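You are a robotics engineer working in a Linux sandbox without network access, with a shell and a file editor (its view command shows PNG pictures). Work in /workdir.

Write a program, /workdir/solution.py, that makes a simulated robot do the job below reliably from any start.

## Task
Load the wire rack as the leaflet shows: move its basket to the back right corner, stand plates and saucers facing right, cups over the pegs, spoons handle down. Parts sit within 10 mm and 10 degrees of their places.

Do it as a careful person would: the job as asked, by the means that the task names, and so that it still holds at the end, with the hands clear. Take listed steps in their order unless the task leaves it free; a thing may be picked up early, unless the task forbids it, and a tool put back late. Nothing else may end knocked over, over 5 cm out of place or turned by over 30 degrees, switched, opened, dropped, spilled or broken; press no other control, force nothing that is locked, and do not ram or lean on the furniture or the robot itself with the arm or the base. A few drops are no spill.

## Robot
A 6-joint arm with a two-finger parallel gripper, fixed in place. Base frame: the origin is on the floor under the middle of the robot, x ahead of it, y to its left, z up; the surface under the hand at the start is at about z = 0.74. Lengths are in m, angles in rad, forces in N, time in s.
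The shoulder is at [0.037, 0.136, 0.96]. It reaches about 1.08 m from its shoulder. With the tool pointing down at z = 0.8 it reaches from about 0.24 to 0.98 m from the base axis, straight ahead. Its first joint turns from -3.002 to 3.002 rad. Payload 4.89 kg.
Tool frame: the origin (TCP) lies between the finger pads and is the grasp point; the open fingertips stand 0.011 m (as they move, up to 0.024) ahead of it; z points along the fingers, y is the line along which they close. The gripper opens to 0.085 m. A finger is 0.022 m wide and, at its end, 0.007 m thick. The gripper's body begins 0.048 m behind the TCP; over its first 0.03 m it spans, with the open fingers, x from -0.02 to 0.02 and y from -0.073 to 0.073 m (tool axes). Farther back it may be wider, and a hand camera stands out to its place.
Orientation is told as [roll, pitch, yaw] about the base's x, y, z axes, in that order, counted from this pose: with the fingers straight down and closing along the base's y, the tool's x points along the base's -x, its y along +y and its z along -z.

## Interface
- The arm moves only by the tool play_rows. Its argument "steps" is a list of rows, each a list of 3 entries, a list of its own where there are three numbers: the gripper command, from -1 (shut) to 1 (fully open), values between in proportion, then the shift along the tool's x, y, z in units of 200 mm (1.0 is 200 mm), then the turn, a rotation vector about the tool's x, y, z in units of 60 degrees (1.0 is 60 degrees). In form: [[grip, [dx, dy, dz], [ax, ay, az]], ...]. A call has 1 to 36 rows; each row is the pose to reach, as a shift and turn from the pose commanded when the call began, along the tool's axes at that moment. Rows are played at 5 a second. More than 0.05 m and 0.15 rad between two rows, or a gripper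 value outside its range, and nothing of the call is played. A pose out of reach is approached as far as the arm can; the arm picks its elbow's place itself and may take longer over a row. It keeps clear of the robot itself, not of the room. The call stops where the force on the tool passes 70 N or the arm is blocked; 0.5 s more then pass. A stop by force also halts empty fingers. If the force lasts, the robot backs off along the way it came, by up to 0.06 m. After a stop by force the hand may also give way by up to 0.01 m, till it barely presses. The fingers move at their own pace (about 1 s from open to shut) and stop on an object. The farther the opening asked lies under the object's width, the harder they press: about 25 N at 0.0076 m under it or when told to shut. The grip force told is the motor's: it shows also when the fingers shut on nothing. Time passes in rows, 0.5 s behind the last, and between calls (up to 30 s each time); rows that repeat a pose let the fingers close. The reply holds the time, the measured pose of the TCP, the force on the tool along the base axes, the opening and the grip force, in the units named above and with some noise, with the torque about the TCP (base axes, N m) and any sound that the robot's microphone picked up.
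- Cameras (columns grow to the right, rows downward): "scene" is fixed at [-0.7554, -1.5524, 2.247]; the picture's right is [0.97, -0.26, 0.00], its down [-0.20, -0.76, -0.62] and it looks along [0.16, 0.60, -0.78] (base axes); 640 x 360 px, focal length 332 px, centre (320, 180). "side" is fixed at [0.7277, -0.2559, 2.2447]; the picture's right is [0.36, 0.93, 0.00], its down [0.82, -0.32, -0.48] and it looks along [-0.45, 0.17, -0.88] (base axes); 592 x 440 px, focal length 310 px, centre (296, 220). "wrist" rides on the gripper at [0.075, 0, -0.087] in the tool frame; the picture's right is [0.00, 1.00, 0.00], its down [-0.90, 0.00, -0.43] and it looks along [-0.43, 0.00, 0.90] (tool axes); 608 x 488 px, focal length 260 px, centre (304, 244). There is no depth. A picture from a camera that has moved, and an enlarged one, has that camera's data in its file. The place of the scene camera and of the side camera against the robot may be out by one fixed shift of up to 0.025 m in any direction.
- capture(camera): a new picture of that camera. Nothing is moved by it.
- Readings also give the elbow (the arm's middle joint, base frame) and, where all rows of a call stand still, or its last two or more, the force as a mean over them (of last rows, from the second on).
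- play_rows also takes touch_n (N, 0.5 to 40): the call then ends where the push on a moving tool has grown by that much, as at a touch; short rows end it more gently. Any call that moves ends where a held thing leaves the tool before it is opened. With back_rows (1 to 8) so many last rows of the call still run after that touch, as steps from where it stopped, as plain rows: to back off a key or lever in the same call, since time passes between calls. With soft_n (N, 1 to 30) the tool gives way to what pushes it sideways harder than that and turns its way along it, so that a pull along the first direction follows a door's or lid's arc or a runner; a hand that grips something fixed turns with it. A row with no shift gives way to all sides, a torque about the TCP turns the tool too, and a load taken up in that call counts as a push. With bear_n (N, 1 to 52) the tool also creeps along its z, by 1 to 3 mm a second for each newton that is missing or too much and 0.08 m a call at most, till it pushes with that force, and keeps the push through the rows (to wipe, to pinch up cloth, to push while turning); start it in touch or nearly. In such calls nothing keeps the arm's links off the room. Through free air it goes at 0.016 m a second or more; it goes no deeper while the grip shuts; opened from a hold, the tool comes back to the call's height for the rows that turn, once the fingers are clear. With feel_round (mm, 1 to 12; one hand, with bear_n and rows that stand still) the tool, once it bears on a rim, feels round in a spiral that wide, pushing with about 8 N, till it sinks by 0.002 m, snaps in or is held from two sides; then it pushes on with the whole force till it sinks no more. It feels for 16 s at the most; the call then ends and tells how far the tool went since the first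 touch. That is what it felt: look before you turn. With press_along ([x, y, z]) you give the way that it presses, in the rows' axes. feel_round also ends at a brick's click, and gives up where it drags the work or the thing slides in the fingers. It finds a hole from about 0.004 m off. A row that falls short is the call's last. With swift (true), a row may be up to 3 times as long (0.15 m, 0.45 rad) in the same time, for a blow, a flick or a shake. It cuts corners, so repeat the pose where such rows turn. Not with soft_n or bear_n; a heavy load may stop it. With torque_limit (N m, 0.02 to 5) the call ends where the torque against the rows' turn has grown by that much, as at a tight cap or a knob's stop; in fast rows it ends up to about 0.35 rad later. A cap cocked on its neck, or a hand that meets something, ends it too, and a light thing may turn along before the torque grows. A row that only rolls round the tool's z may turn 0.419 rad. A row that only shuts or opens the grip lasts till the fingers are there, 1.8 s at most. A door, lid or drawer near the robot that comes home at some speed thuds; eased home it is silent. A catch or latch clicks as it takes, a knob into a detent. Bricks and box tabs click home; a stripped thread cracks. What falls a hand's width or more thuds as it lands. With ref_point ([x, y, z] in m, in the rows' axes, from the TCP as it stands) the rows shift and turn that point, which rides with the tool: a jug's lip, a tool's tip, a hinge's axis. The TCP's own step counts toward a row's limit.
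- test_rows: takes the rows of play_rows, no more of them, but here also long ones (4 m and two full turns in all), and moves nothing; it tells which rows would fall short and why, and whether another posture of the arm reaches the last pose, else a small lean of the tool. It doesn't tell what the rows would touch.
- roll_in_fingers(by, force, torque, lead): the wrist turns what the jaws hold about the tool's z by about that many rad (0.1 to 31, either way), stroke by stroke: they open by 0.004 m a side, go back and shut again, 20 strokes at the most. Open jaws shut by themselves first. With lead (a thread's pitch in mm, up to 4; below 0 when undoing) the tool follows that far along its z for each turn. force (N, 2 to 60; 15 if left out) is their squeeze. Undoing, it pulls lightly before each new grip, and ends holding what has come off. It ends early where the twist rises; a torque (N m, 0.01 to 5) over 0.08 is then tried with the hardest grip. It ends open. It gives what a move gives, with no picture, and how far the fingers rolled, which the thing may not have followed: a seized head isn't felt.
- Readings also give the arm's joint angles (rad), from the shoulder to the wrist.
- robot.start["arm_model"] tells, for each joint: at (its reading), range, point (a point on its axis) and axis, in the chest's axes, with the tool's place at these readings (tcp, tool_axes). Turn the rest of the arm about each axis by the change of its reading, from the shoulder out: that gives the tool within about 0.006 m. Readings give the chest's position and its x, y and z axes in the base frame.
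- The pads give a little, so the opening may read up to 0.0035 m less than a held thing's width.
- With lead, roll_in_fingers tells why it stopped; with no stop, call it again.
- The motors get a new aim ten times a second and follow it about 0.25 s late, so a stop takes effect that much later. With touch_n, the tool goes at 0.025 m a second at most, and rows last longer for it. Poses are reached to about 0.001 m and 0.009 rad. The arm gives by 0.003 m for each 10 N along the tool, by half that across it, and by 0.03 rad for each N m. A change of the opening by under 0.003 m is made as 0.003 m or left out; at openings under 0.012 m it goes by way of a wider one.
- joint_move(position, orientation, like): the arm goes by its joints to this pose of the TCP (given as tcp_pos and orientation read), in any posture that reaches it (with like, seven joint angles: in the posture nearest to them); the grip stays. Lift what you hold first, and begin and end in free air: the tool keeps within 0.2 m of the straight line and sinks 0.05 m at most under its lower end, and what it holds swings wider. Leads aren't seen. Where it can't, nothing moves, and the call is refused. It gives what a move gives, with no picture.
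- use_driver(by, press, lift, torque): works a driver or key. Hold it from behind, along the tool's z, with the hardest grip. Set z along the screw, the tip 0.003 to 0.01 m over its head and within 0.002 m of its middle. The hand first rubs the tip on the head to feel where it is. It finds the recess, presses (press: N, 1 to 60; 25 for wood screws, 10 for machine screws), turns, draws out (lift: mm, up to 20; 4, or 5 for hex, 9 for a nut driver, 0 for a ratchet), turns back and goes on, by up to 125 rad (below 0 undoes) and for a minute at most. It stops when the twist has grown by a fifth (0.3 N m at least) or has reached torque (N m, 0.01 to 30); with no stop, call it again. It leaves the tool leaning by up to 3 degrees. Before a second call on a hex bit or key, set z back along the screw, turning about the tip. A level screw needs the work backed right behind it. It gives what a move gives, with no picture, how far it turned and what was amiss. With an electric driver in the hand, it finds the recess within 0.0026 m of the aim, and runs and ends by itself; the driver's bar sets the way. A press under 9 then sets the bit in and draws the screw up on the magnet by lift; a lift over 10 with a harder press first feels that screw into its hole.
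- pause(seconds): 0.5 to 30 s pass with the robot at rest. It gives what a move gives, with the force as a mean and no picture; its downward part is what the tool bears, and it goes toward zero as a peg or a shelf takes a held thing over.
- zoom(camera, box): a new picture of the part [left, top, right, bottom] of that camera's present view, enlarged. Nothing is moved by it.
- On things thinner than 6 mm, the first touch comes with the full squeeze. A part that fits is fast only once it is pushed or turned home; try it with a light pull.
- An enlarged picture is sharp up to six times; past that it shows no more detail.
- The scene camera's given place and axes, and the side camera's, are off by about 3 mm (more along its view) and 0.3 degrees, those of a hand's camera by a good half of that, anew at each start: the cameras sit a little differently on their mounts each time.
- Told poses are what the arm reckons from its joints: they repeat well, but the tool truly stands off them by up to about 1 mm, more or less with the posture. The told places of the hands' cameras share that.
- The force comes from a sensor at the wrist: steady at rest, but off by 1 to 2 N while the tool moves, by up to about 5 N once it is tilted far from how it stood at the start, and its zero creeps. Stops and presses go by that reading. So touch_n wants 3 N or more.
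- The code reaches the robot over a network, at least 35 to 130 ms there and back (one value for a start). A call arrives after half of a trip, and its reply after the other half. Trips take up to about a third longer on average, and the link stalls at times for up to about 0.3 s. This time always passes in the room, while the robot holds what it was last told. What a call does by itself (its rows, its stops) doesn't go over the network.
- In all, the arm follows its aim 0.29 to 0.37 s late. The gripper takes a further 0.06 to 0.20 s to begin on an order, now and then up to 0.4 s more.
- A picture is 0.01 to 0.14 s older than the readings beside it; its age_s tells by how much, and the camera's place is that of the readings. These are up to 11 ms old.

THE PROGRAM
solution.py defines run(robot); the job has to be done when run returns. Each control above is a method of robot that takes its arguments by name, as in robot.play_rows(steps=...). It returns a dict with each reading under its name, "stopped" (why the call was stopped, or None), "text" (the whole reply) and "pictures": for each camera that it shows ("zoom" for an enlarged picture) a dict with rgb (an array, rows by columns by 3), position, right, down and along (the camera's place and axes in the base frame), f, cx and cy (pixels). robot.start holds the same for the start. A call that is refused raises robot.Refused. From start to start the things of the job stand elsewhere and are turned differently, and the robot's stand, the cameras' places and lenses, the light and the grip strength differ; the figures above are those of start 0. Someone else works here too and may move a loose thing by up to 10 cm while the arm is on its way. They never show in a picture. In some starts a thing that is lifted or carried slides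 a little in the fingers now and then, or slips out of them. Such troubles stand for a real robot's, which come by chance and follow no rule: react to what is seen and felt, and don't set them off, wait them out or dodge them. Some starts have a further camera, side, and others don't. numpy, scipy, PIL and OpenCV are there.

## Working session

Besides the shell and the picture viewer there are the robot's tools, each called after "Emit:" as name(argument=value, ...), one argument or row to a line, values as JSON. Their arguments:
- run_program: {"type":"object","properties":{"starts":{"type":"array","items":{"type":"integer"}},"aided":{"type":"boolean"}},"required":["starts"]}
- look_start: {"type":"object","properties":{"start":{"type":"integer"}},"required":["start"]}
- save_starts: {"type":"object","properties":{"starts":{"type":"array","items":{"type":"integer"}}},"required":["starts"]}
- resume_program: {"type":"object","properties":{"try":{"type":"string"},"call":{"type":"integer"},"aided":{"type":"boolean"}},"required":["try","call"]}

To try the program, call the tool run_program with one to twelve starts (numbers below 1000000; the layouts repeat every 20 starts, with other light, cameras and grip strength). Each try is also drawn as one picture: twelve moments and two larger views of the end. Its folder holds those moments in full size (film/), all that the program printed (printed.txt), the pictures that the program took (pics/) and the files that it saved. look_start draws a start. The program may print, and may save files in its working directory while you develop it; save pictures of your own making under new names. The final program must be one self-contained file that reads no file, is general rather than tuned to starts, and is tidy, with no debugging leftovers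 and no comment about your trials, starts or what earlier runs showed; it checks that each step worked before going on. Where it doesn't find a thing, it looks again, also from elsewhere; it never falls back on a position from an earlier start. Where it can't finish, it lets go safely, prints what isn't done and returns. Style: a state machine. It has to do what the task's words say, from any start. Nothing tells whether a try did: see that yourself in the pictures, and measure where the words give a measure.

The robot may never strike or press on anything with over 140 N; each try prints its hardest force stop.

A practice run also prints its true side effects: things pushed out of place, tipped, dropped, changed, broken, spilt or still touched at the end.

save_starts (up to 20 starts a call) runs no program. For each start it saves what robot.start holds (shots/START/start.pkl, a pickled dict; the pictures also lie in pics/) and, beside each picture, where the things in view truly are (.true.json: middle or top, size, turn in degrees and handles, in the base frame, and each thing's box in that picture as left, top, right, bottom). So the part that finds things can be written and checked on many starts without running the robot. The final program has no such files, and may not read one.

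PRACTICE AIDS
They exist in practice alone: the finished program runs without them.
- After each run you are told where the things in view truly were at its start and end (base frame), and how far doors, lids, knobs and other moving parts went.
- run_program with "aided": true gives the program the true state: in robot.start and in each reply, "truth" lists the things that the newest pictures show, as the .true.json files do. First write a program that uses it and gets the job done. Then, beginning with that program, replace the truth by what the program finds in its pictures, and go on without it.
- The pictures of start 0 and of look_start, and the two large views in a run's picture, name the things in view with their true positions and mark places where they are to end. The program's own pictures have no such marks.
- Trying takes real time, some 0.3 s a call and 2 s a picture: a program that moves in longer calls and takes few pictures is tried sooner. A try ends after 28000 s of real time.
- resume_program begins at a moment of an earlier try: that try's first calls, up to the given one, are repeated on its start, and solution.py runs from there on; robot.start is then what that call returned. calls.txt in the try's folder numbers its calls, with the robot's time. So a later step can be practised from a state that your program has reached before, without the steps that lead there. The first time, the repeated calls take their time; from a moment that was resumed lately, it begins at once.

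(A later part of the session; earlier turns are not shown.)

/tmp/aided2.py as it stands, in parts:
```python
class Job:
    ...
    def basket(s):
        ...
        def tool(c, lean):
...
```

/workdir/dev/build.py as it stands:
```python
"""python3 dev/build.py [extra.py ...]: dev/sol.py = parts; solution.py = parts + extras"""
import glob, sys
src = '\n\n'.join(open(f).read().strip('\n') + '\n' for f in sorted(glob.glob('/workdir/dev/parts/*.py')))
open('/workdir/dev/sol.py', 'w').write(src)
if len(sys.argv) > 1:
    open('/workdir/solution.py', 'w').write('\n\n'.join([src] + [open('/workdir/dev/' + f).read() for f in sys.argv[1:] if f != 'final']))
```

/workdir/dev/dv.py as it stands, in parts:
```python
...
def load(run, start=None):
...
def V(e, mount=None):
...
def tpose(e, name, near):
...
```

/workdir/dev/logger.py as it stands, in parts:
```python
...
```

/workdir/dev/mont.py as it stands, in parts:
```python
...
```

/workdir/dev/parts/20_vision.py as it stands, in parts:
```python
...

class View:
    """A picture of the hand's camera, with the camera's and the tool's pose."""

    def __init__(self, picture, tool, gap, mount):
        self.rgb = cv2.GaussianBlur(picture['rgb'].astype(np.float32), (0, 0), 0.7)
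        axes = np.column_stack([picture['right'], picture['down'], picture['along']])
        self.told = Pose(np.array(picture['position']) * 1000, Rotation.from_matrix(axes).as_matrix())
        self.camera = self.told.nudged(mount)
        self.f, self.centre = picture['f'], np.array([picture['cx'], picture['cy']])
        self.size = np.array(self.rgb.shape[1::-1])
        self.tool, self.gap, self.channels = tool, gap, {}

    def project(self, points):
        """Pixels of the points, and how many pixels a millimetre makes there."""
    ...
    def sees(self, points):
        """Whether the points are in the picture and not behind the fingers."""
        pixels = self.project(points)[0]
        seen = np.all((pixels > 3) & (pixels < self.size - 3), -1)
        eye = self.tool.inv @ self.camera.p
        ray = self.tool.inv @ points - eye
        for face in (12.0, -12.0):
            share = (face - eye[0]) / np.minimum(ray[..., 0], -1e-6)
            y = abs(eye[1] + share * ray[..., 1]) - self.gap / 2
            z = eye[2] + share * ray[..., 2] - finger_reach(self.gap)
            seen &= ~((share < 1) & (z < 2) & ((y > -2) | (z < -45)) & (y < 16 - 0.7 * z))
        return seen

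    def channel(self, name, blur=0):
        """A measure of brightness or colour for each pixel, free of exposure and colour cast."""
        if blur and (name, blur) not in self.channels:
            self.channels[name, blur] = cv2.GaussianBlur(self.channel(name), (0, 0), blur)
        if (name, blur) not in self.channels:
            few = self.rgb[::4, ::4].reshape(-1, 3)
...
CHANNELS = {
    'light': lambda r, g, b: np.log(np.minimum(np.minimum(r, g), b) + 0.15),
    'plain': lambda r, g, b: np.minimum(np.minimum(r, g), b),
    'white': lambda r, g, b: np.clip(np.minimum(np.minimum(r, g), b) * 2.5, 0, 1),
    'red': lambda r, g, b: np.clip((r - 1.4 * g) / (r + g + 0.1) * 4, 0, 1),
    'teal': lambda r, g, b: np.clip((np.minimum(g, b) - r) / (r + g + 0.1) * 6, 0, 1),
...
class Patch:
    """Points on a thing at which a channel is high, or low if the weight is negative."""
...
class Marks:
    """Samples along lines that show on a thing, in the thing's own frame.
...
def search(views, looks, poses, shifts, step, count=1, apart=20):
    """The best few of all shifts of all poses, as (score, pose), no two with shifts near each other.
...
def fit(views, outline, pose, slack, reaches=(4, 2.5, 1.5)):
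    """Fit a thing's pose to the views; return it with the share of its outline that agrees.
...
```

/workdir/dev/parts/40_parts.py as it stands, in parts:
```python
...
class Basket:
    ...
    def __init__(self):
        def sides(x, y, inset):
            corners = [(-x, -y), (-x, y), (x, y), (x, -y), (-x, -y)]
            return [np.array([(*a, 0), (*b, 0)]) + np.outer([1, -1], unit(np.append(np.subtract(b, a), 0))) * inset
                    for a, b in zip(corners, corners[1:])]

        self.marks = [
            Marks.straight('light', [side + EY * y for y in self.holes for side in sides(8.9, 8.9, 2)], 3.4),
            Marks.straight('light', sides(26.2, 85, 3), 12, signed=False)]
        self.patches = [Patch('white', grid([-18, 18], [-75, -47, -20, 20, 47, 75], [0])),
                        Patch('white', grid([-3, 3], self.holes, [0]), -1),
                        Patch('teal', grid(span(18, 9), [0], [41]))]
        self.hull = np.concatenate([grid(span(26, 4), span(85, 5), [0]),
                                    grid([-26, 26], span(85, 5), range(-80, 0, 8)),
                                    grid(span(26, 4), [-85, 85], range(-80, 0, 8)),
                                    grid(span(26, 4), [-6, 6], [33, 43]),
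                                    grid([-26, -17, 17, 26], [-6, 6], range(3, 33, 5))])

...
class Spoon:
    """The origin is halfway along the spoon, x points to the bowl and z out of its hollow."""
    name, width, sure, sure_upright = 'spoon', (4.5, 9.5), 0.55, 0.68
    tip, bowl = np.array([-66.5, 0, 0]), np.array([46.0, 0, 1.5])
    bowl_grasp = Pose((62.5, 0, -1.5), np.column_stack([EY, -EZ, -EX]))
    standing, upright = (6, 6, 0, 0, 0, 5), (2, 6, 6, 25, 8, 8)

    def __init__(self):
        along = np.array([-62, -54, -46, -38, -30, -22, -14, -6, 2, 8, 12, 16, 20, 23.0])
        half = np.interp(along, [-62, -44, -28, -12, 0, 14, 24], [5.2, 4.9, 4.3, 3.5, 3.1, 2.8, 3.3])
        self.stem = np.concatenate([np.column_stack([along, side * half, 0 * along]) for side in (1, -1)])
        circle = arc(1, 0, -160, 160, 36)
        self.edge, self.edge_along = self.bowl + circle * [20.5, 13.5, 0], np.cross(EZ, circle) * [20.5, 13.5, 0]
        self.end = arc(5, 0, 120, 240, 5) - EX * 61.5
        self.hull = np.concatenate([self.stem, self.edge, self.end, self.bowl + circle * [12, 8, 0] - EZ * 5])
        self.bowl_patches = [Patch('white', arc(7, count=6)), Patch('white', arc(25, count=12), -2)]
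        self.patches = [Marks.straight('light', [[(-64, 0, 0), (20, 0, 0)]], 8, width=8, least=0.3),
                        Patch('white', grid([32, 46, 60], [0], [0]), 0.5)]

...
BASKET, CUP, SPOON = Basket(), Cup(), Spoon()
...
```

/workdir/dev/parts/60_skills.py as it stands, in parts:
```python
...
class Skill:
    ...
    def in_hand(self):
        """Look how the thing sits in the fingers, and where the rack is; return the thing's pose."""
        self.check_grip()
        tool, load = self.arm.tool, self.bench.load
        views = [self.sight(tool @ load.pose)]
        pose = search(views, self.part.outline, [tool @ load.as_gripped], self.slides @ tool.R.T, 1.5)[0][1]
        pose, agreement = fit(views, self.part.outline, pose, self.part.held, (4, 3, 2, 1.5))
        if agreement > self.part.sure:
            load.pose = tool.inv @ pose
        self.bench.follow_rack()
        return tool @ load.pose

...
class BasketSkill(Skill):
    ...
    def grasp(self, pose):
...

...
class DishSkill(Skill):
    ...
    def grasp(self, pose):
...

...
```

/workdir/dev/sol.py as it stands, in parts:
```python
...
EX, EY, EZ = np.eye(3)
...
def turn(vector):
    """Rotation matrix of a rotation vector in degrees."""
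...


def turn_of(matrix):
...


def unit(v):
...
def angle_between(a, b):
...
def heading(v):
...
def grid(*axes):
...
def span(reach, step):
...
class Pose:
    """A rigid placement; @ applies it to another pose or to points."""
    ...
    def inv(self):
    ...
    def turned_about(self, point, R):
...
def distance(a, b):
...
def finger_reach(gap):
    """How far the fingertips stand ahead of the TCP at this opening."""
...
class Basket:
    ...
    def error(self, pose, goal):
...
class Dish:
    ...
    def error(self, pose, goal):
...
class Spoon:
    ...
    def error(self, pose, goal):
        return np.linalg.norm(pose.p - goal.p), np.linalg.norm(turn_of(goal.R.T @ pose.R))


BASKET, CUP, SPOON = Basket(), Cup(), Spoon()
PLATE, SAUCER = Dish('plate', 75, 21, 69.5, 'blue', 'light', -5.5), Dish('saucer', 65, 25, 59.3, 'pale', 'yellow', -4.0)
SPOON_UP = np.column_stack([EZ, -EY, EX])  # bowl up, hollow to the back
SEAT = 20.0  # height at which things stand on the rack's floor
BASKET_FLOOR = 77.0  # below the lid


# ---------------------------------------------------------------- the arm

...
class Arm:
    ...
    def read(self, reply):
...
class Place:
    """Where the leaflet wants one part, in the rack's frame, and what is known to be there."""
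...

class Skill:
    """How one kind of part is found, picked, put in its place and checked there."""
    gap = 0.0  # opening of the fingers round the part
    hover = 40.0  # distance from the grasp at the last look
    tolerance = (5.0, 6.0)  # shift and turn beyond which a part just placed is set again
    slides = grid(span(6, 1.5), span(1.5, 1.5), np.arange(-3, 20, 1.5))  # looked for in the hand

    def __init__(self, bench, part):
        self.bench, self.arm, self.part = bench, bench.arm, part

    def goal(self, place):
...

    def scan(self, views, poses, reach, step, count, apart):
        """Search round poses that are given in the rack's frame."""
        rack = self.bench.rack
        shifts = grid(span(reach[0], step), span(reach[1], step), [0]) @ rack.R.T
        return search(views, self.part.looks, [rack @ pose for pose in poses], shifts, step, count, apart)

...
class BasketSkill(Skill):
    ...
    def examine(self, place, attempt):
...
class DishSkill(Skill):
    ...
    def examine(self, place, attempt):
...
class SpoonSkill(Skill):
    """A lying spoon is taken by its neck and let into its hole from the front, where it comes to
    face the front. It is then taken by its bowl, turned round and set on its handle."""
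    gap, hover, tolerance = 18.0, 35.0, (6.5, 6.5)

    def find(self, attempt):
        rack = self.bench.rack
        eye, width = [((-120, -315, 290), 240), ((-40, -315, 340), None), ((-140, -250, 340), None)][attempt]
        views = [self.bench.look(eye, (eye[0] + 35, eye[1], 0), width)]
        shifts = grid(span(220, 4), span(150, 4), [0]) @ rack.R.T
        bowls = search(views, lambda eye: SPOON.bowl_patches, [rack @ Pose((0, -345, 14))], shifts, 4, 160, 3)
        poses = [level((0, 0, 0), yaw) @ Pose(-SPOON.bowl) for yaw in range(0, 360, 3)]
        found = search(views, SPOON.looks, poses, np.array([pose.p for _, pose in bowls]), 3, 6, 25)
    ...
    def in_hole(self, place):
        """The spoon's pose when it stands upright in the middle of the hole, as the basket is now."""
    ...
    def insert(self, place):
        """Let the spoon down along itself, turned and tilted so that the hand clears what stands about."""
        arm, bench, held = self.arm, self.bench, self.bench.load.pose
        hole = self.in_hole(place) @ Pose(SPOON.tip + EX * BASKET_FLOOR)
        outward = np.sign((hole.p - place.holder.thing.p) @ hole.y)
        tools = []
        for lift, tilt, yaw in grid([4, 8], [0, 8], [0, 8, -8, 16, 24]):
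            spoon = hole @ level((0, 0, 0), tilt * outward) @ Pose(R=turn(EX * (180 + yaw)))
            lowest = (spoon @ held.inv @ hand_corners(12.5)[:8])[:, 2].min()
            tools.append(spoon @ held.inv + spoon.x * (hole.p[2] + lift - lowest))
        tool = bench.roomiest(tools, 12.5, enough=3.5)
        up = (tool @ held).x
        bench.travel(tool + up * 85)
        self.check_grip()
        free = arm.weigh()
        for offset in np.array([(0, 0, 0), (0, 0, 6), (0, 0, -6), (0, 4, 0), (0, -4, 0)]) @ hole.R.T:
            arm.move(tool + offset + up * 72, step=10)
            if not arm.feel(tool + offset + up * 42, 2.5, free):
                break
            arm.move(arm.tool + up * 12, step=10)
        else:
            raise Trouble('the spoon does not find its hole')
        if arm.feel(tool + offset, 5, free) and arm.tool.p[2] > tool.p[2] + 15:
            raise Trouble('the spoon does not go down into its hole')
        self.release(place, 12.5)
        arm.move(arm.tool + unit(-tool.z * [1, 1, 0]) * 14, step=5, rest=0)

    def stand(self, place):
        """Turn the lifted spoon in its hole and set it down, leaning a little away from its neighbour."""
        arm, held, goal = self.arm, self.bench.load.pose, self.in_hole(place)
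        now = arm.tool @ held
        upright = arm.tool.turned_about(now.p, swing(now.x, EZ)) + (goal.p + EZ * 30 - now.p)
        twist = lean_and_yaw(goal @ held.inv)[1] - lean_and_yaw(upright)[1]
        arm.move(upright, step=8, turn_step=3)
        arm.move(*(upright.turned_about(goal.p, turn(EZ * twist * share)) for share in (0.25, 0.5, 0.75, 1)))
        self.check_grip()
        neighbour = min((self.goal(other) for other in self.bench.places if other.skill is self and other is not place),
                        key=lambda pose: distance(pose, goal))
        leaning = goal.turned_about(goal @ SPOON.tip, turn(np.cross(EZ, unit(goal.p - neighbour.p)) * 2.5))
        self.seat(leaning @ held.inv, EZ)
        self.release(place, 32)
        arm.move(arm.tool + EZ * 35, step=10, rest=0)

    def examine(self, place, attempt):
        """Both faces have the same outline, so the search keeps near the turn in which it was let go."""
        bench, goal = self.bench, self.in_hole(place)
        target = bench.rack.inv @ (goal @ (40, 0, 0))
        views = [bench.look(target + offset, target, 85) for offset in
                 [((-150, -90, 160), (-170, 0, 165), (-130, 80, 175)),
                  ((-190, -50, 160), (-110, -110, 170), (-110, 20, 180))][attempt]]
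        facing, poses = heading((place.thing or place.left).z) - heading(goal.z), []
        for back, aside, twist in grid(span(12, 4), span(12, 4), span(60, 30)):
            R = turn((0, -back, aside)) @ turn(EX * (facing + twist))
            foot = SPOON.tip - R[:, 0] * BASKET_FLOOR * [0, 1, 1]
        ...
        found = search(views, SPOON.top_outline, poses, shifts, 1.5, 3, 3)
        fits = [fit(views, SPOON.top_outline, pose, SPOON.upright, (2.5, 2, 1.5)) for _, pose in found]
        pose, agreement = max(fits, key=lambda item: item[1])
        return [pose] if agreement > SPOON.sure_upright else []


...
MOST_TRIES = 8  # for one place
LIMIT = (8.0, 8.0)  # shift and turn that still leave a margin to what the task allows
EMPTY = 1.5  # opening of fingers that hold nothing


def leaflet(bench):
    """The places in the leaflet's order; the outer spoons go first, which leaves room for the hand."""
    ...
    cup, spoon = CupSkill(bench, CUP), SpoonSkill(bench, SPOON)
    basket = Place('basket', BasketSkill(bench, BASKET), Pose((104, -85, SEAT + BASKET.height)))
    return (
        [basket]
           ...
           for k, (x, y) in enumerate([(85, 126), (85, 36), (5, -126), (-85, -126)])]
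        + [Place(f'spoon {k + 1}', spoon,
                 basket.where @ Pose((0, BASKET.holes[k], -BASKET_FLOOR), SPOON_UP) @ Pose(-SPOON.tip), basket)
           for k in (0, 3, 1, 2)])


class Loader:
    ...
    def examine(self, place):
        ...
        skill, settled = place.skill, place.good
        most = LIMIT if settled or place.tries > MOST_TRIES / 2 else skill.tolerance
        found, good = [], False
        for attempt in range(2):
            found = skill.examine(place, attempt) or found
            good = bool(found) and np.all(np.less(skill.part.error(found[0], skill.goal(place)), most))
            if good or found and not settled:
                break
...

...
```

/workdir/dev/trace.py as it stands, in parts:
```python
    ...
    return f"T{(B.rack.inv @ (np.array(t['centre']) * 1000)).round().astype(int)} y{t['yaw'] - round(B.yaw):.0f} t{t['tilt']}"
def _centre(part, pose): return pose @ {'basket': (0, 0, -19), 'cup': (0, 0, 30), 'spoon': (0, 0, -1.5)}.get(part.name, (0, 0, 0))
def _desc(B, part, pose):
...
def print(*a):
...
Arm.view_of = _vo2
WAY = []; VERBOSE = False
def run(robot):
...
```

View /tmp/m.png

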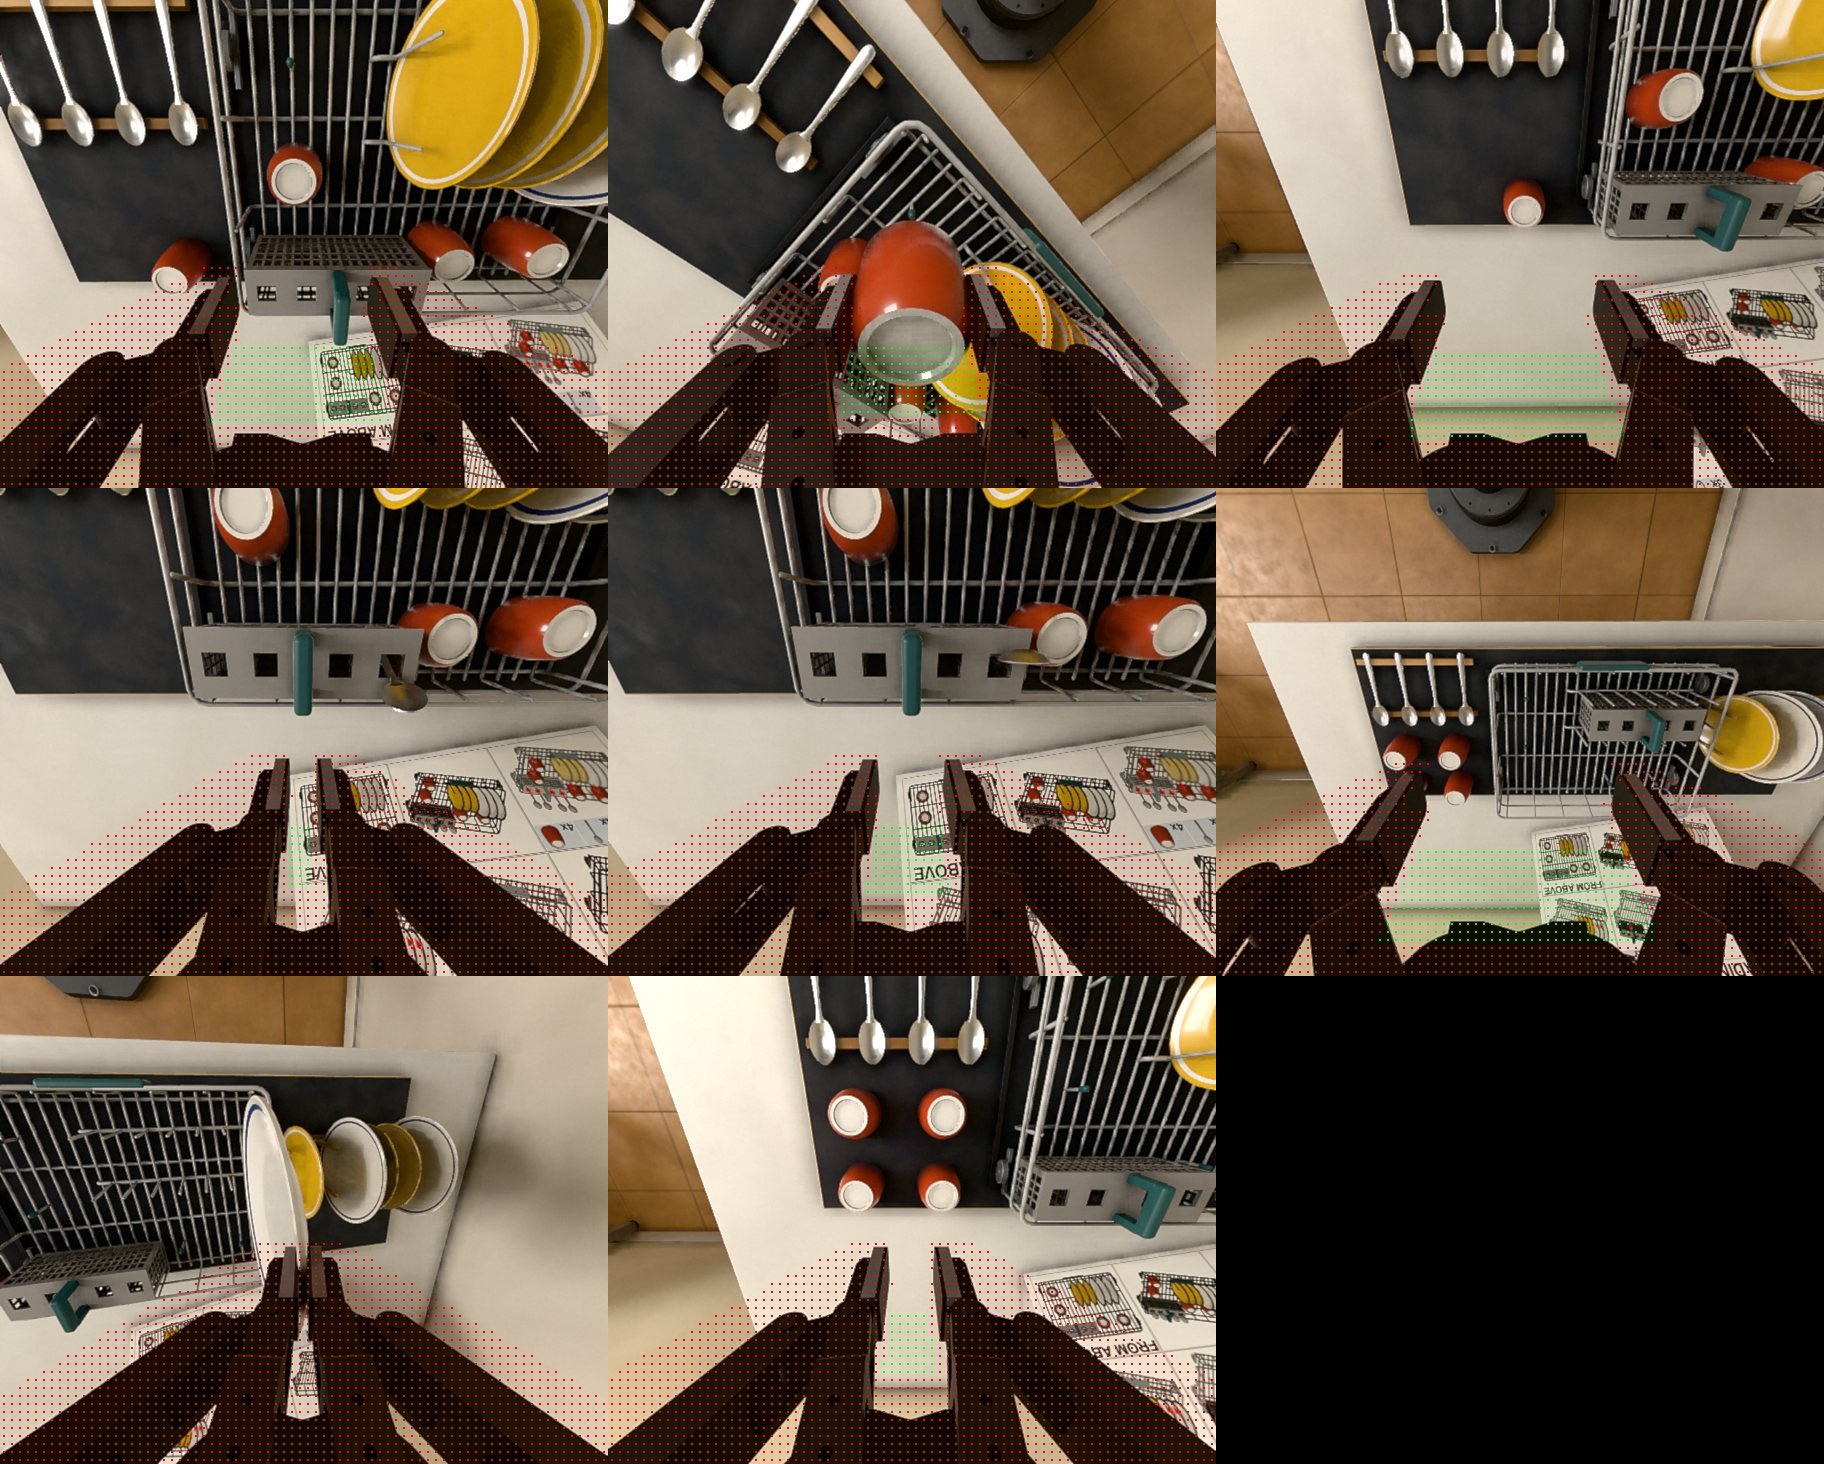

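```bash
cd /workdir && python3 - <<'EOF'
import re
def sub(f, a, b):
    s=open('dev/parts/'+f).read(); assert s.count(a)==1, (f,a,s.count(a)); open('dev/parts/'+f,'w').write(s.replace(a,b))
sub('20_vision.py','''        self.tool, self.gap, self.channels = tool, gap, {}
''','''        self.tool, self.gap, self.channels = tool, gap, {}
        self.window = None  # the pose of a hole, if what lies under it shows only through it
''')
sub('20_vision.py','''        """Whether the points are in the picture and not behind the fingers."""''','''        """Whether the points are in the picture, and hidden neither by the hand nor beside the window."""''')
sub('20_vision.py','''            z = eye[2] + share * ray[..., 2] - finger_reach(self.gap)
            seen &= ~((share < 1) & (z < 2) & ((y > -2) | (z < -45)) & (y < 16 - 0.7 * z))
        return seen
''','''            z = eye[2] + share * ray[..., 2]
            back = finger_reach(self.gap) - z
            seen &= ~((share < 1) & (back > -2) & ((y > -2) | (z < -48)) & (y < 16 + 0.7 * back))
        if self.window:
            local, eye = self.window.inv @ points, self.window.inv @ self.camera.p
            crossing = local + (eye - local) * local[..., 2:] / (local[..., 2:] - eye[2])
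            seen &= (local[..., 2] > 0) | (abs(crossing).max(-1) < HOLE - 0.7)
        return seen
''')
sub('20_vision.py','''class View:''','''HOLE = 8.9  # half the width of a hole in the basket's lid


class View:''')
sub('20_vision.py','''    'plain': ''','''    'busy': lambda r, g, b: np.tanh(6 * np.hypot(*np.gradient(CHANNELS['light'](r, g, b)))),
    'plain': ''')
sub('40_parts.py','sides(8.9, 8.9, 2)','sides(HOLE, HOLE, 2)')
sub('40_parts.py','''    tip, bowl = np.array([-66.5, 0, 0]), np.array([46.0, 0, 1.5])
    bowl_grasp = Pose((62.5, 0, -1.5), np.column_stack([EY, -EZ, -EX]))''','''    tip, bowl = np.array([-66.5, 0, 0]), np.array([46.0, 0, 0.8])
    bowl_grasp = Pose((62.5, 0, -2.4), np.column_stack([EY, -EZ, -EX]))''')
sub('40_parts.py','''        along = np.array([-62, -54, -46, -38, -30, -22, -14, -6, 2, 8, 12, 16, 20, 23.0])
        half = np.interp(along, [-62, -44, -28, -12, 0, 14, 24], [5.2, 4.9, 4.3, 3.5, 3.1, 2.8, 3.3])
        self.stem = np.concatenate([np.column_stack([along, side * half, 0 * along]) for side in (1, -1)])
''','''        def sides(along):
            half = np.interp(along, [-62, -44, -28, -12, 0, 14, 24], [5.2, 4.9, 4.3, 3.4, 2.9, 2.6, 3.1])
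            return np.concatenate([np.column_stack([along, side * half, 0 * along]) for side in (1, -1)])

        self.stem = sides(np.array([-62, -54, -46, -38, -30, -22, -14, -6, 2, 8, 12, 16, 20, 23.0]))
        neck = sides(np.arange(-14, 24, 2.0))
        self.neck = [Marks('light', neck, np.tile(EX, (len(neck), 1)), signed=False, least=0.15),
                     Patch('busy', np.concatenate([neck * [1, 0.5, 1], neck[::2] * EX]), -1)]
''')
sub('40_parts.py','self.bowl + circle * [12, 8, 0] - EZ * 5]','self.bowl + circle * [12, 8, 0] - EZ * 6]')
sub('60_skills.py','''        pose = search(views, self.part.outline, [tool @ load.as_gripped], self.slides @ tool.R.T, 1.5)[0][1]
        pose, agreement = fit(views, self.part.outline, pose, self.part.held, (4, 3, 2, 1.5))
        if agreement > self.part.sure:
''','''        found = search(views, self.part.outline, [tool @ load.as_gripped], self.slides @ tool.R.T, 1.5, 3, 4)
        pose, agreement = best_fit(views, self.part.outline, found, self.part.held, (4, 3, 2, 1.5))
        if agreement > self.part.sure:
''')
s=open('dev/parts/20_vision.py').read()
s+='''

def best_fit(views, outline, found, slack, reaches):
    """Fit each pose that a search found; return the one that agrees best, and how well."""
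    return max((fit(views, outline, pose, slack, reaches) for _, pose in found), key=lambda item: item[1])
'''
open('dev/parts/20_vision.py','w').write(s)
EOF
cat > /tmp/c.py <<'EOF'
exec(open('/workdir/dev/dv.py').read())
S=grid(span(6, 1.5), span(1.5, 1.5), np.arange(-3, 20, 1.5))
for run,st in [(14,0),(14,2),(14,6),(14,8),(14,10),(14,15),(15,0),(16,0),(16,11),(18,11)]:
  L=load(run,st)
  for i,e in enumerate(L):
    if 'in_hand' in e['tag'] and 'follow' not in e['tag'] and e['picture']['f']>300 and 44<e['gap']<57:
        v=V(e); t=tpose(e,'cup',v.tool.p)
        if t is None: continue
        a=search([v],CUP.outline,[v.tool@CUP.grasp.inv],S@v.tool.R.T,1.5,3,4)
        q,ag=best_fit([v],CUP.outline,a,CUP.held,(4,3,2,1.5))
        print(run,st,i,e['gap'],'est',v.tool.inv@(q@(0,0,30)),'true',v.tool.inv@t['c'],t['tilt'],round(angle_between(q.z,EZ),1),round(ag,2),[round(s,2) for s,_ in a])
EOF
python3 /tmp/c.py
```

```text
15 0 61 53.3 est [ 2.6 -0.1 14.3] true [ 1.5  0.2 13.5] 0 0.7 0.77 [np.float64(1.91), np.float64(1.72), np.float64(1.55)]
15 0 67 53.3 est [ 0.3  0.1 15. ] true [ 0.4  0.2 13.3] 0 0.3 0.87 [np.float64(2.25), np.float64(1.76), np.float64(1.51)]
15 0 72 51.1 est [-0.   0.5 15.6] true [ 0.4 -0.2 14.1] 1 0.4 0.88 [np.float64(2.28), np.float64(1.75), np.float64(1.72)]
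15 0 78 53.3 est [ 0.5 -0.1 15. ] true [ 1.6 -0.1 13.3] 1 1.1 0.83 [np.float64(2.21), np.float64(1.9), np.float64(1.88)]
15 0 83 53.6 est [ 1.5 -0.2 12.5] true [ 2.   0.4 11.1] 1 1.0 0.85 [np.float64(2.29), np.float64(1.88), np.float64(1.83)]
15 0 89 53.3 est [-0.4 -0.7 15.7] true [ 1.1 -0.5 13.9] 0 1.1 0.85 [np.float64(2.28), np.float64(1.88), np.float64(1.72)]
16 0 58 53.3 est [ 0.1 -0.5 13.4] true [-0.4  0.2 14.1] 1 1.3 0.65 [np.float64(1.78), np.float64(1.5), np.float64(1.46)]
16 0 65 53.3 est [-0.3 -0.2 14.8] true [-0.7  0.6 14.3] 0 0.1 0.87 [np.float64(2.01), np.float64(1.73), np.float64(1.37)]
16 0 72 53.3 est [-0.6 -0.  14.3] true [-1.3 -0.4 14.2] 0 0.6 0.85 [np.float64(2.34), np.float64(1.91), np.float64(1.83)]
16 11 58 51.2 est [-1.4  0.3 14.8] true [-0.  -1.  15.5] 0 0.6 0.71 [np.float64(1.94), np.float64(1.79), np.float64(1.58)]
16 11 65 53.199999999999996 est [-1.8 -0.  15.6] true [ 1.2  0.  15.3] 0 0.8 0.75 [np.float64(2.02), np.float64(1.92), np.float64(1.77)]
16 11 72 53.199999999999996 est [-1.2  0.3 14.3] true [-1.   0.6 14.6] 0 1.2 0.83 [np.float64(2.2), np.float64(1.98), np.float64(1.84)]
18 11 5 51.2 est [-1.5  0.6 13.4] true [-0.3 -1.4 14.6] 0 0.4 0.85 [np.float64(2.13), np.float64(1.92), np.float64(1.49)]
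18 11 7 51.2 est [-1.4  0.6 13.5] true [-0.2 -1.7 14.6] 0 0.4 0.81 [np.float64(2.06), np.float64(1.9), np.float64(1.49)]
18 11 13 51.2 est [-2.3  0.9 14.4] true [-0.8 -0.8 15.2] 0 0.7 0.85 [np.float64(2.21), np.float64(1.78), np.float64(1.69)]
```

```bash
cd /workdir && cat > dev/ed.py <<'EOF'
def sub(f, a, b):
    import glob
    f=glob.glob('/workdir/dev/parts/'+f+'*')[0]
    s=open(f).read(); assert s.count(a)==1, (f,a,s.count(a)); open(f,'w').write(s.replace(a,b))
EOF
python3 - <<'EOF'
exec(open('/workdir/dev/ed.py').read())
sub('40','''        return np.linalg.norm(pose.p - goal.p), np.linalg.norm(turn_of(goal.R.T @ pose.R))''',
'''        return np.linalg.norm(pose @ (0, 0, -2) - goal.p), np.linalg.norm(turn_of(goal.R.T @ pose.R))''')
sub('40','''SPOON_UP = np.column_stack([EZ, -EY, EX])  # bowl up, hollow to the back
SEAT = 20.0  # height at which things stand on the rack's floor
BASKET_FLOOR = 77.0  # below the lid
''','''SEAT = 20.0  # height at which things stand on the rack's floor
BASKET_FLOOR = 77.0  # below the lid
AT_LID = SPOON.tip + EX * BASKET_FLOOR  # the point of a standing spoon that is level with the lid
IN_HOLE = Pose(R=np.column_stack([EZ, -EY, EX])) @ Pose(-AT_LID)  # bowl up, hollow to the back
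''')
sub('70','''Pose((104, -85, SEAT + BASKET.height))''','''Pose((103, -85, SEAT + BASKET.height))''')
sub('70','''        + [Place(f'spoon {k + 1}', spoon,
                 basket.where @ Pose((0, BASKET.holes[k], -BASKET_FLOOR), SPOON_UP) @ Pose(-SPOON.tip), basket)
''','''        + [Place(f'spoon {k + 1}', spoon, basket.where @ Pose(EY * BASKET.holes[k]) @ IN_HOLE, basket)
''')
sub('70','''LIMIT = (8.0, 8.0)  # shift and turn that still leave a margin to what the task allows
''','')
sub('70','''        most = LIMIT if settled or place.tries > MOST_TRIES / 2 else skill.tolerance
''','''        strict = not settled and place.tries <= MOST_TRIES / 2
''')
sub('70','''np.all(np.less(skill.part.error(found[0], skill.goal(place)), most))''','''skill.sits_well(found[0], place, strict)''')
sub('60','''class Skill:
''','''LIMIT = (8.0, 8.0)  # shift and turn that still leave a margin to what the task allows


class Skill:
''')
sub('60','''    def scan(self, views''','''    def sits_well(self, pose, place, strict):
        return np.all(np.less(self.part.error(pose, self.goal(place)), self.tolerance if strict else LIMIT))

    def scan(self, views''')
sub('60','''    gap, hover, tolerance = 18.0, 35.0, (6.5, 6.5)
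''','''    gap, hover, tolerance = 18.0, 35.0, (7.8, 7.2)

    def sits_well(self, pose, place, strict):
        """One that does not lean on the back of its hole may yet fall forward."""
        return super().sits_well(pose, place, strict) and (not strict or pose.x @ self.bench.rack.x > 0.035)
''')
sub('60','''        hole = self.in_hole(place) @ Pose(SPOON.tip + EX * BASKET_FLOOR)
''','''        hole = self.in_hole(place) @ Pose(AT_LID)
''')
sub('60','''set it down, leaning a little away from its neighbour."""''','''set it down, leaning a little toward the back."""''')
sub('60','''        neighbour = min((self.goal(other) for other in self.bench.places if other.skill is self and other is not place),
                        key=lambda pose: distance(pose, goal))
        leaning = goal.turned_about(goal @ SPOON.tip, turn(np.cross(EZ, unit(goal.p - neighbour.p)) * 2.5))
''','''        leaning = goal.turned_about(goal @ SPOON.tip, turn(np.cross(EZ, goal.z) * 3.3)) + goal.z * 1.5
''')
sub('60','''        fits = [fit(views, SPOON.top_outline, pose, SPOON.upright, (2.5, 2, 1.5)) for _, pose in found]
        pose, agreement = max(fits, key=lambda item: item[1])
        return [pose] if agreement > SPOON.sure_upright else []
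''','''        pose, agreement = best_fit(views, SPOON.top_outline, found, SPOON.upright, (2.5, 2, 1.5))
        return self.by_neck(views, pose, goal @ IN_HOLE.inv) if agreement > SPOON.sure_upright else []

    def by_neck(self, views, pose, hole):
        """The bowl shows where the spoon is; its lean shows better in the neck, down into the hole."""
        for view in views:
            view.window = hole
        poses = [pose @ Pose(SPOON.bowl, turn(angles)) @ Pose(-SPOON.bowl)
                 for angles in grid([0], span(4, 0.5), span(7, 0.5))]
        poses = [pose for pose in poses if abs(hole.inv @ (pose @ AT_LID)).max() < HOLE]
        return poses and [search(views, lambda eye: SPOON.neck, poses, np.zeros((1, 3)), 0)[0][1]]
''')
EOF
sed -i "s/'spoon': (0, 0, -1.5)/'spoon': (0, 0, -2.4)/" dev/trace.py
cat > /tmp/sp4.py <<'EOF'
exec(open('/workdir/dev/dv.py').read())
L=load(18)
HOLES={'spoon 1':66,'spoon 2':28,'spoon 3':-28,'spoon 4':-66}
idx=[21,26,31,38,43,48,53,58,63,68,73,80,85,90,95,102,107,112,117,122,125,130,135,138,141]
facing={21:180,38:180,80:180,102:180}
class B: pass
out=[]
for i in idx:
    e=L[i]; rack=Pose(*e['rack']); vs=[V(L[i+k]) for k in range(3)]
    j=max(k for k in range(i) if L[k]['picture']['f']<700 and 'examine' in L[k]['tag'] and L[k]['picture']['f']>300)
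    b=fit([V(L[j])],BASKET.outline,rack@Pose((104.8,-85,101)),BASKET.standing,(6,4,2.5,1.5))[0]
    bench=B(); bench.arm=None; bench.rack=rack; bench.yaw=heading(rack.x); it=iter(vs); bench.look=lambda *a: next(it)
    pl=leaflet(bench); place=[p for p in pl if p.label==e['place']][0]; pl[0].thing=b
    place.left=rack@place.where@Pose(R=turn(EX*facing.get(i,0)))
    r=place.skill.examine(place,0)
    t=tpose(L[i+2],'spoon',place.left.p); q=r[0]; l=rack.inv@q
    err=rack.R.T@(q@(0,0,-2.4)-t['c']); out.append(err)
    print(i,l@(0,0,-2.4),np.degrees(l.x[:2]),round(heading(l.z)),'err',err,t['yaw'],90-t['tilt'])
print(np.mean(out,0),np.std(out,0)*10)
EOF
time python3 /tmp/sp4.py
```

```text
21 [111.5 -16.5  88.3] [10.8 -2.3] -173 err [-1.3  2.   0.5] -13.0 10
26 [ 95.1 -17.7  89.2] [-5.8  0.3] 0 err [-2.5  1.1  0.4] 179.0 6
31 [104.  -13.7  89.9] [-0.1  3.4] 1 err [-1.6  2.1  1.1] 93.0 0
38 [ 111.6 -148.6   87.9] [ 8.9 -4.5] 179 err [-0.6  2.1  0.1] -24.0 10
43 [  95.5 -148.8   89.2] [-6.3 -0. ] 0 err [-1.   1.9  0.4] 179.0 6
48 [ 101.2 -155.4   89.6] [-0.3 -6.2] -1 err [-1.1  2.4  0.8] -96.0 1
53 [  94.7 -154.    89. ] [-5.9 -2. ] 0 err [-1.6  1.7  0.2] -165.0 6
58 [ 103.1 -155.4   89.1] [-0.8 -7.1] -2 err [-0.5  1.3  0.3] -95.0 1
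63 [  95.2 -156.3   89.2] [-6.1  0.1] 0 err [-1.2  1.6  0.4] 180.0 6
68 [  95.7 -155.9   89.3] [-6.7 -3.9] -2 err [-0.8  1.7  0.5] -143.0 6
73 [ 102.4 -154.    89.7] [0.2 0.1] 0 err [-2.1  2.   0.9] 164.0 0
80 [111.8 -56.8  88.1] [ 9.3 -9.9] 179 err [-0.7  1.   1.3] -44.0 11
85 [102.8 -60.8  90.1] [-0.7 -5.3] -1 err [-1.9  1.9  1.3] -96.0 1
90 [ 95.8 -63.1  89.1] [-6.1  0.4] 1 err [-1.   1.8  0.3] -180.0 6
95 [101.2 -62.1  90. ] [-0.9 -3.9] 1 err [-1.6  1.5  1.2] -102.0 1
102 [ 111.4 -113.4   87.2] [ 9.7 10.4] -172 err [-0.4  1.3  0.4] 45.0 12
107 [ 102.9 -107.7   89.7] [-0.2  4.6] 2 err [-1.6  2.1  0.9] 92.0 0
112 [ 107.5 -107.6   90.2] [5.1 0. ] 2 err [-2.2  2.1  1.4] 1.0 -5
117 [ 103.4 -107.8   89.8] [-0.7  4.7] 2 err [-1.2  2.1  1. ] 94.0 0
122 [ 97.2 -14.   88.4] [-10.5   3. ] 0 err [-0.5  1.9  0.6] 163.0 10
125 [ 96.1 -14.2  88.2] [-9.   3.2] 1 err [-1.6  1.7  0.4] 163.0 10
130 [101.6 -13.   90. ] [-0.6  3.2] 1 err [-2.3  1.8  1.2] 101.0 1
135 [ 103.3 -153.1   89.8] [-0.9  0.2] 1 err [-1.2  1.8  1. ] -180.0 0
138 [ 95.7 -60.8  89.5] [-7.2 -4.2] -1 err [-0.9  2.1  0.7] -146.0 6
141 [ 103.7 -108.    89.7] [-0.8  4.8] 2 err [-0.9  1.9  0.9] 94.0 0
[-1.3  1.8  0.7] [5.8 3.4 3.7]
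real	1m5.373s
user	1m5.379s
sys	0m0.176s
```

```bash
cd /workdir && python3 dev/build.py logger.py trace.py && sed -i 's/^WAY = \[\]; VERBOSE = False/WAY = []; VERBOSE = True/' dev/trace.py && python3 dev/build.py logger.py trace.py && python3 -c "import solution"
```

```text
(no output)
```

Emit:
run_program(
  starts=[6,15],
  aided=true,
)

```text
start 6: the program ran to its end; ended at 1455 s after 925 calls; force stops 0; side effects: none; picture: runs/019_start6/film.png
truly, at the start (base frame, m): slotted basket middle [0.239, 0.44, 0.844], turned -45.0 degrees; tea plate middle [0.115, 0.604, 0.845], turned -45.0 degrees; tea plate middle [0.017, 0.701, 0.845], turned -45.0 degrees; tea plate middle [0.09, 0.628, 0.845], turned -45.0 degrees; small saucer middle [0.141, 0.577, 0.835], turned -45.0 degrees; small saucer middle [0.043, 0.675, 0.835], turned -45.0 degrees; small saucer middle [0.068, 0.651, 0.835], turned -45.0 degrees; demitasse cup middle [0.529, 0.274, 0.792], turned -45.0 degrees; coffee spoon middle [0.427, 0.212, 0.773], turned 45.0 degrees; demitasse cup middle [0.6, 0.204, 0.792], turned -45.0 degrees; coffee spoon middle [0.464, 0.174, 0.773], turned 45.0 degrees; demitasse cup middle [0.591, 0.337, 0.792], turned -45.0 degrees; coffee spoon middle [0.502, 0.137, 0.773], turned 45.0 degrees; demitasse cup middle [0.662, 0.266, 0.792], turned -45.0 degrees; coffee spoon middle [0.539, 0.099, 0.773], turned 45.0 degrees; small wire rack middle [0.318, 0.439, 0.814], turned -45.0 degrees
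truly, at the end (base frame, m): slotted basket middle [0.457, 0.453, 0.844], turned -45.0 degrees; tea plate middle [0.176, 0.502, 0.859], turned -46.0 degrees; tea plate middle [0.22, 0.458, 0.859], turned -44.0 degrees; tea plate middle [0.198, 0.48, 0.859], turned -39.0 degrees; small saucer middle [0.244, 0.435, 0.849], turned -53.0 degrees; small saucer middle [0.288, 0.391, 0.849], turned -51.0 degrees; small saucer middle [0.265, 0.413, 0.849], turned -54.0 degrees; demitasse cup middle [0.293, 0.592, 0.812], turned -180.0 degrees; coffee spoon middle [0.441, 0.476, 0.852], turned 45.0 degrees; demitasse cup middle [0.413, 0.355, 0.812], turned -105.0 degrees; coffee spoon middle [0.506, 0.409, 0.852], turned 45.0 degrees; demitasse cup middle [0.355, 0.526, 0.812], turned -89.0 degrees; coffee spoon middle [0.414, 0.502, 0.852], turned 45.0 degrees; demitasse cup middle [0.349, 0.29, 0.812], turned -1.0 degrees; coffee spoon middle [0.48, 0.436, 0.852], turned 44.0 degrees; small wire rack middle [0.318, 0.439, 0.814], turned -45.0 degrees
cup 4: it is no longer where it was seen
spoon 2: there is no room for the hand
spoon 2: there is no room for the hand
spoon 2: none is to be seen
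Not done: spoon 1, spoon 2

start 15: the program ran to its end; ended at 1032 s after 621 calls; force stops 0; side effects: none; picture: runs/019_start15/film.png
truly, at the start (base frame, m): slotted basket middle [0.68, 0.192, 0.844], turned -90.0 degrees; tea plate middle [0.708, 0.396, 0.845], turned -90.0 degrees; tea plate middle [0.708, 0.534, 0.845], turned -90.0 degrees; tea plate middle [0.708, 0.431, 0.845], turned -90.0 degrees; small saucer middle [0.708, 0.359, 0.835], turned -90.0 degrees; small saucer middle [0.708, 0.497, 0.835], turned -90.0 degrees; small saucer middle [0.708, 0.462, 0.835], turned -90.0 degrees; demitasse cup middle [0.768, -0.13, 0.792], turned -90.0 degrees; coffee spoon middle [0.652, -0.102, 0.773], turned 0.0 degrees; demitasse cup middle [0.768, -0.23, 0.792], turned -90.0 degrees; coffee spoon middle [0.651, -0.155, 0.773], turned 0.0 degrees; demitasse cup middle [0.856, -0.13, 0.792], turned -90.0 degrees; coffee spoon middle [0.651, -0.208, 0.773], turned 0.0 degrees; demitasse cup middle [0.856, -0.23, 0.792], turned -90.0 degrees; coffee spoon middle [0.651, -0.261, 0.773], turned 0.0 degrees
truly, at the end (base frame, m): slotted basket middle [0.842, 0.049, 0.844], turned -90.0 degrees; tea plate middle [0.68, 0.28, 0.859], turned -90.0 degrees; tea plate middle [0.68, 0.218, 0.859], turned -87.0 degrees; tea plate middle [0.68, 0.249, 0.859], turned -87.0 degrees; small saucer middle [0.68, 0.184, 0.848], turned -96.0 degrees; small saucer middle [0.68, 0.123, 0.849], turned -94.0 degrees; small saucer middle [0.68, 0.154, 0.849], turned -93.0 degrees; demitasse cup middle [0.824, 0.261, 0.812], turned -180.0 degrees; coffee spoon middle [0.847, 0.114, 0.852], turned 0.0 degrees; demitasse cup middle [0.743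, 0.007, 0.812], turned 30.0 degrees; coffee spoon middle [0.846, 0.077, 0.852], turned 0.0 degrees; demitasse cup middle [0.823, 0.171, 0.812], turned -90.0 degrees; coffee spoon middle [0.846, -0.018, 0.852], turned 0.0 degrees; demitasse cup middle [0.654, 0.009, 0.812], turned 136.0 degrees; coffee spoon middle [0.651, -0.261, 0.773], turned 0.0 degrees; small wire rack middle [0.735, 0.135, 0.814], turned -90.0 degrees
cup 2: it is no longer where it was seen
spoon 3: none is to be seen
spoon 3: none is to be seen
Not done: spoon 3
```

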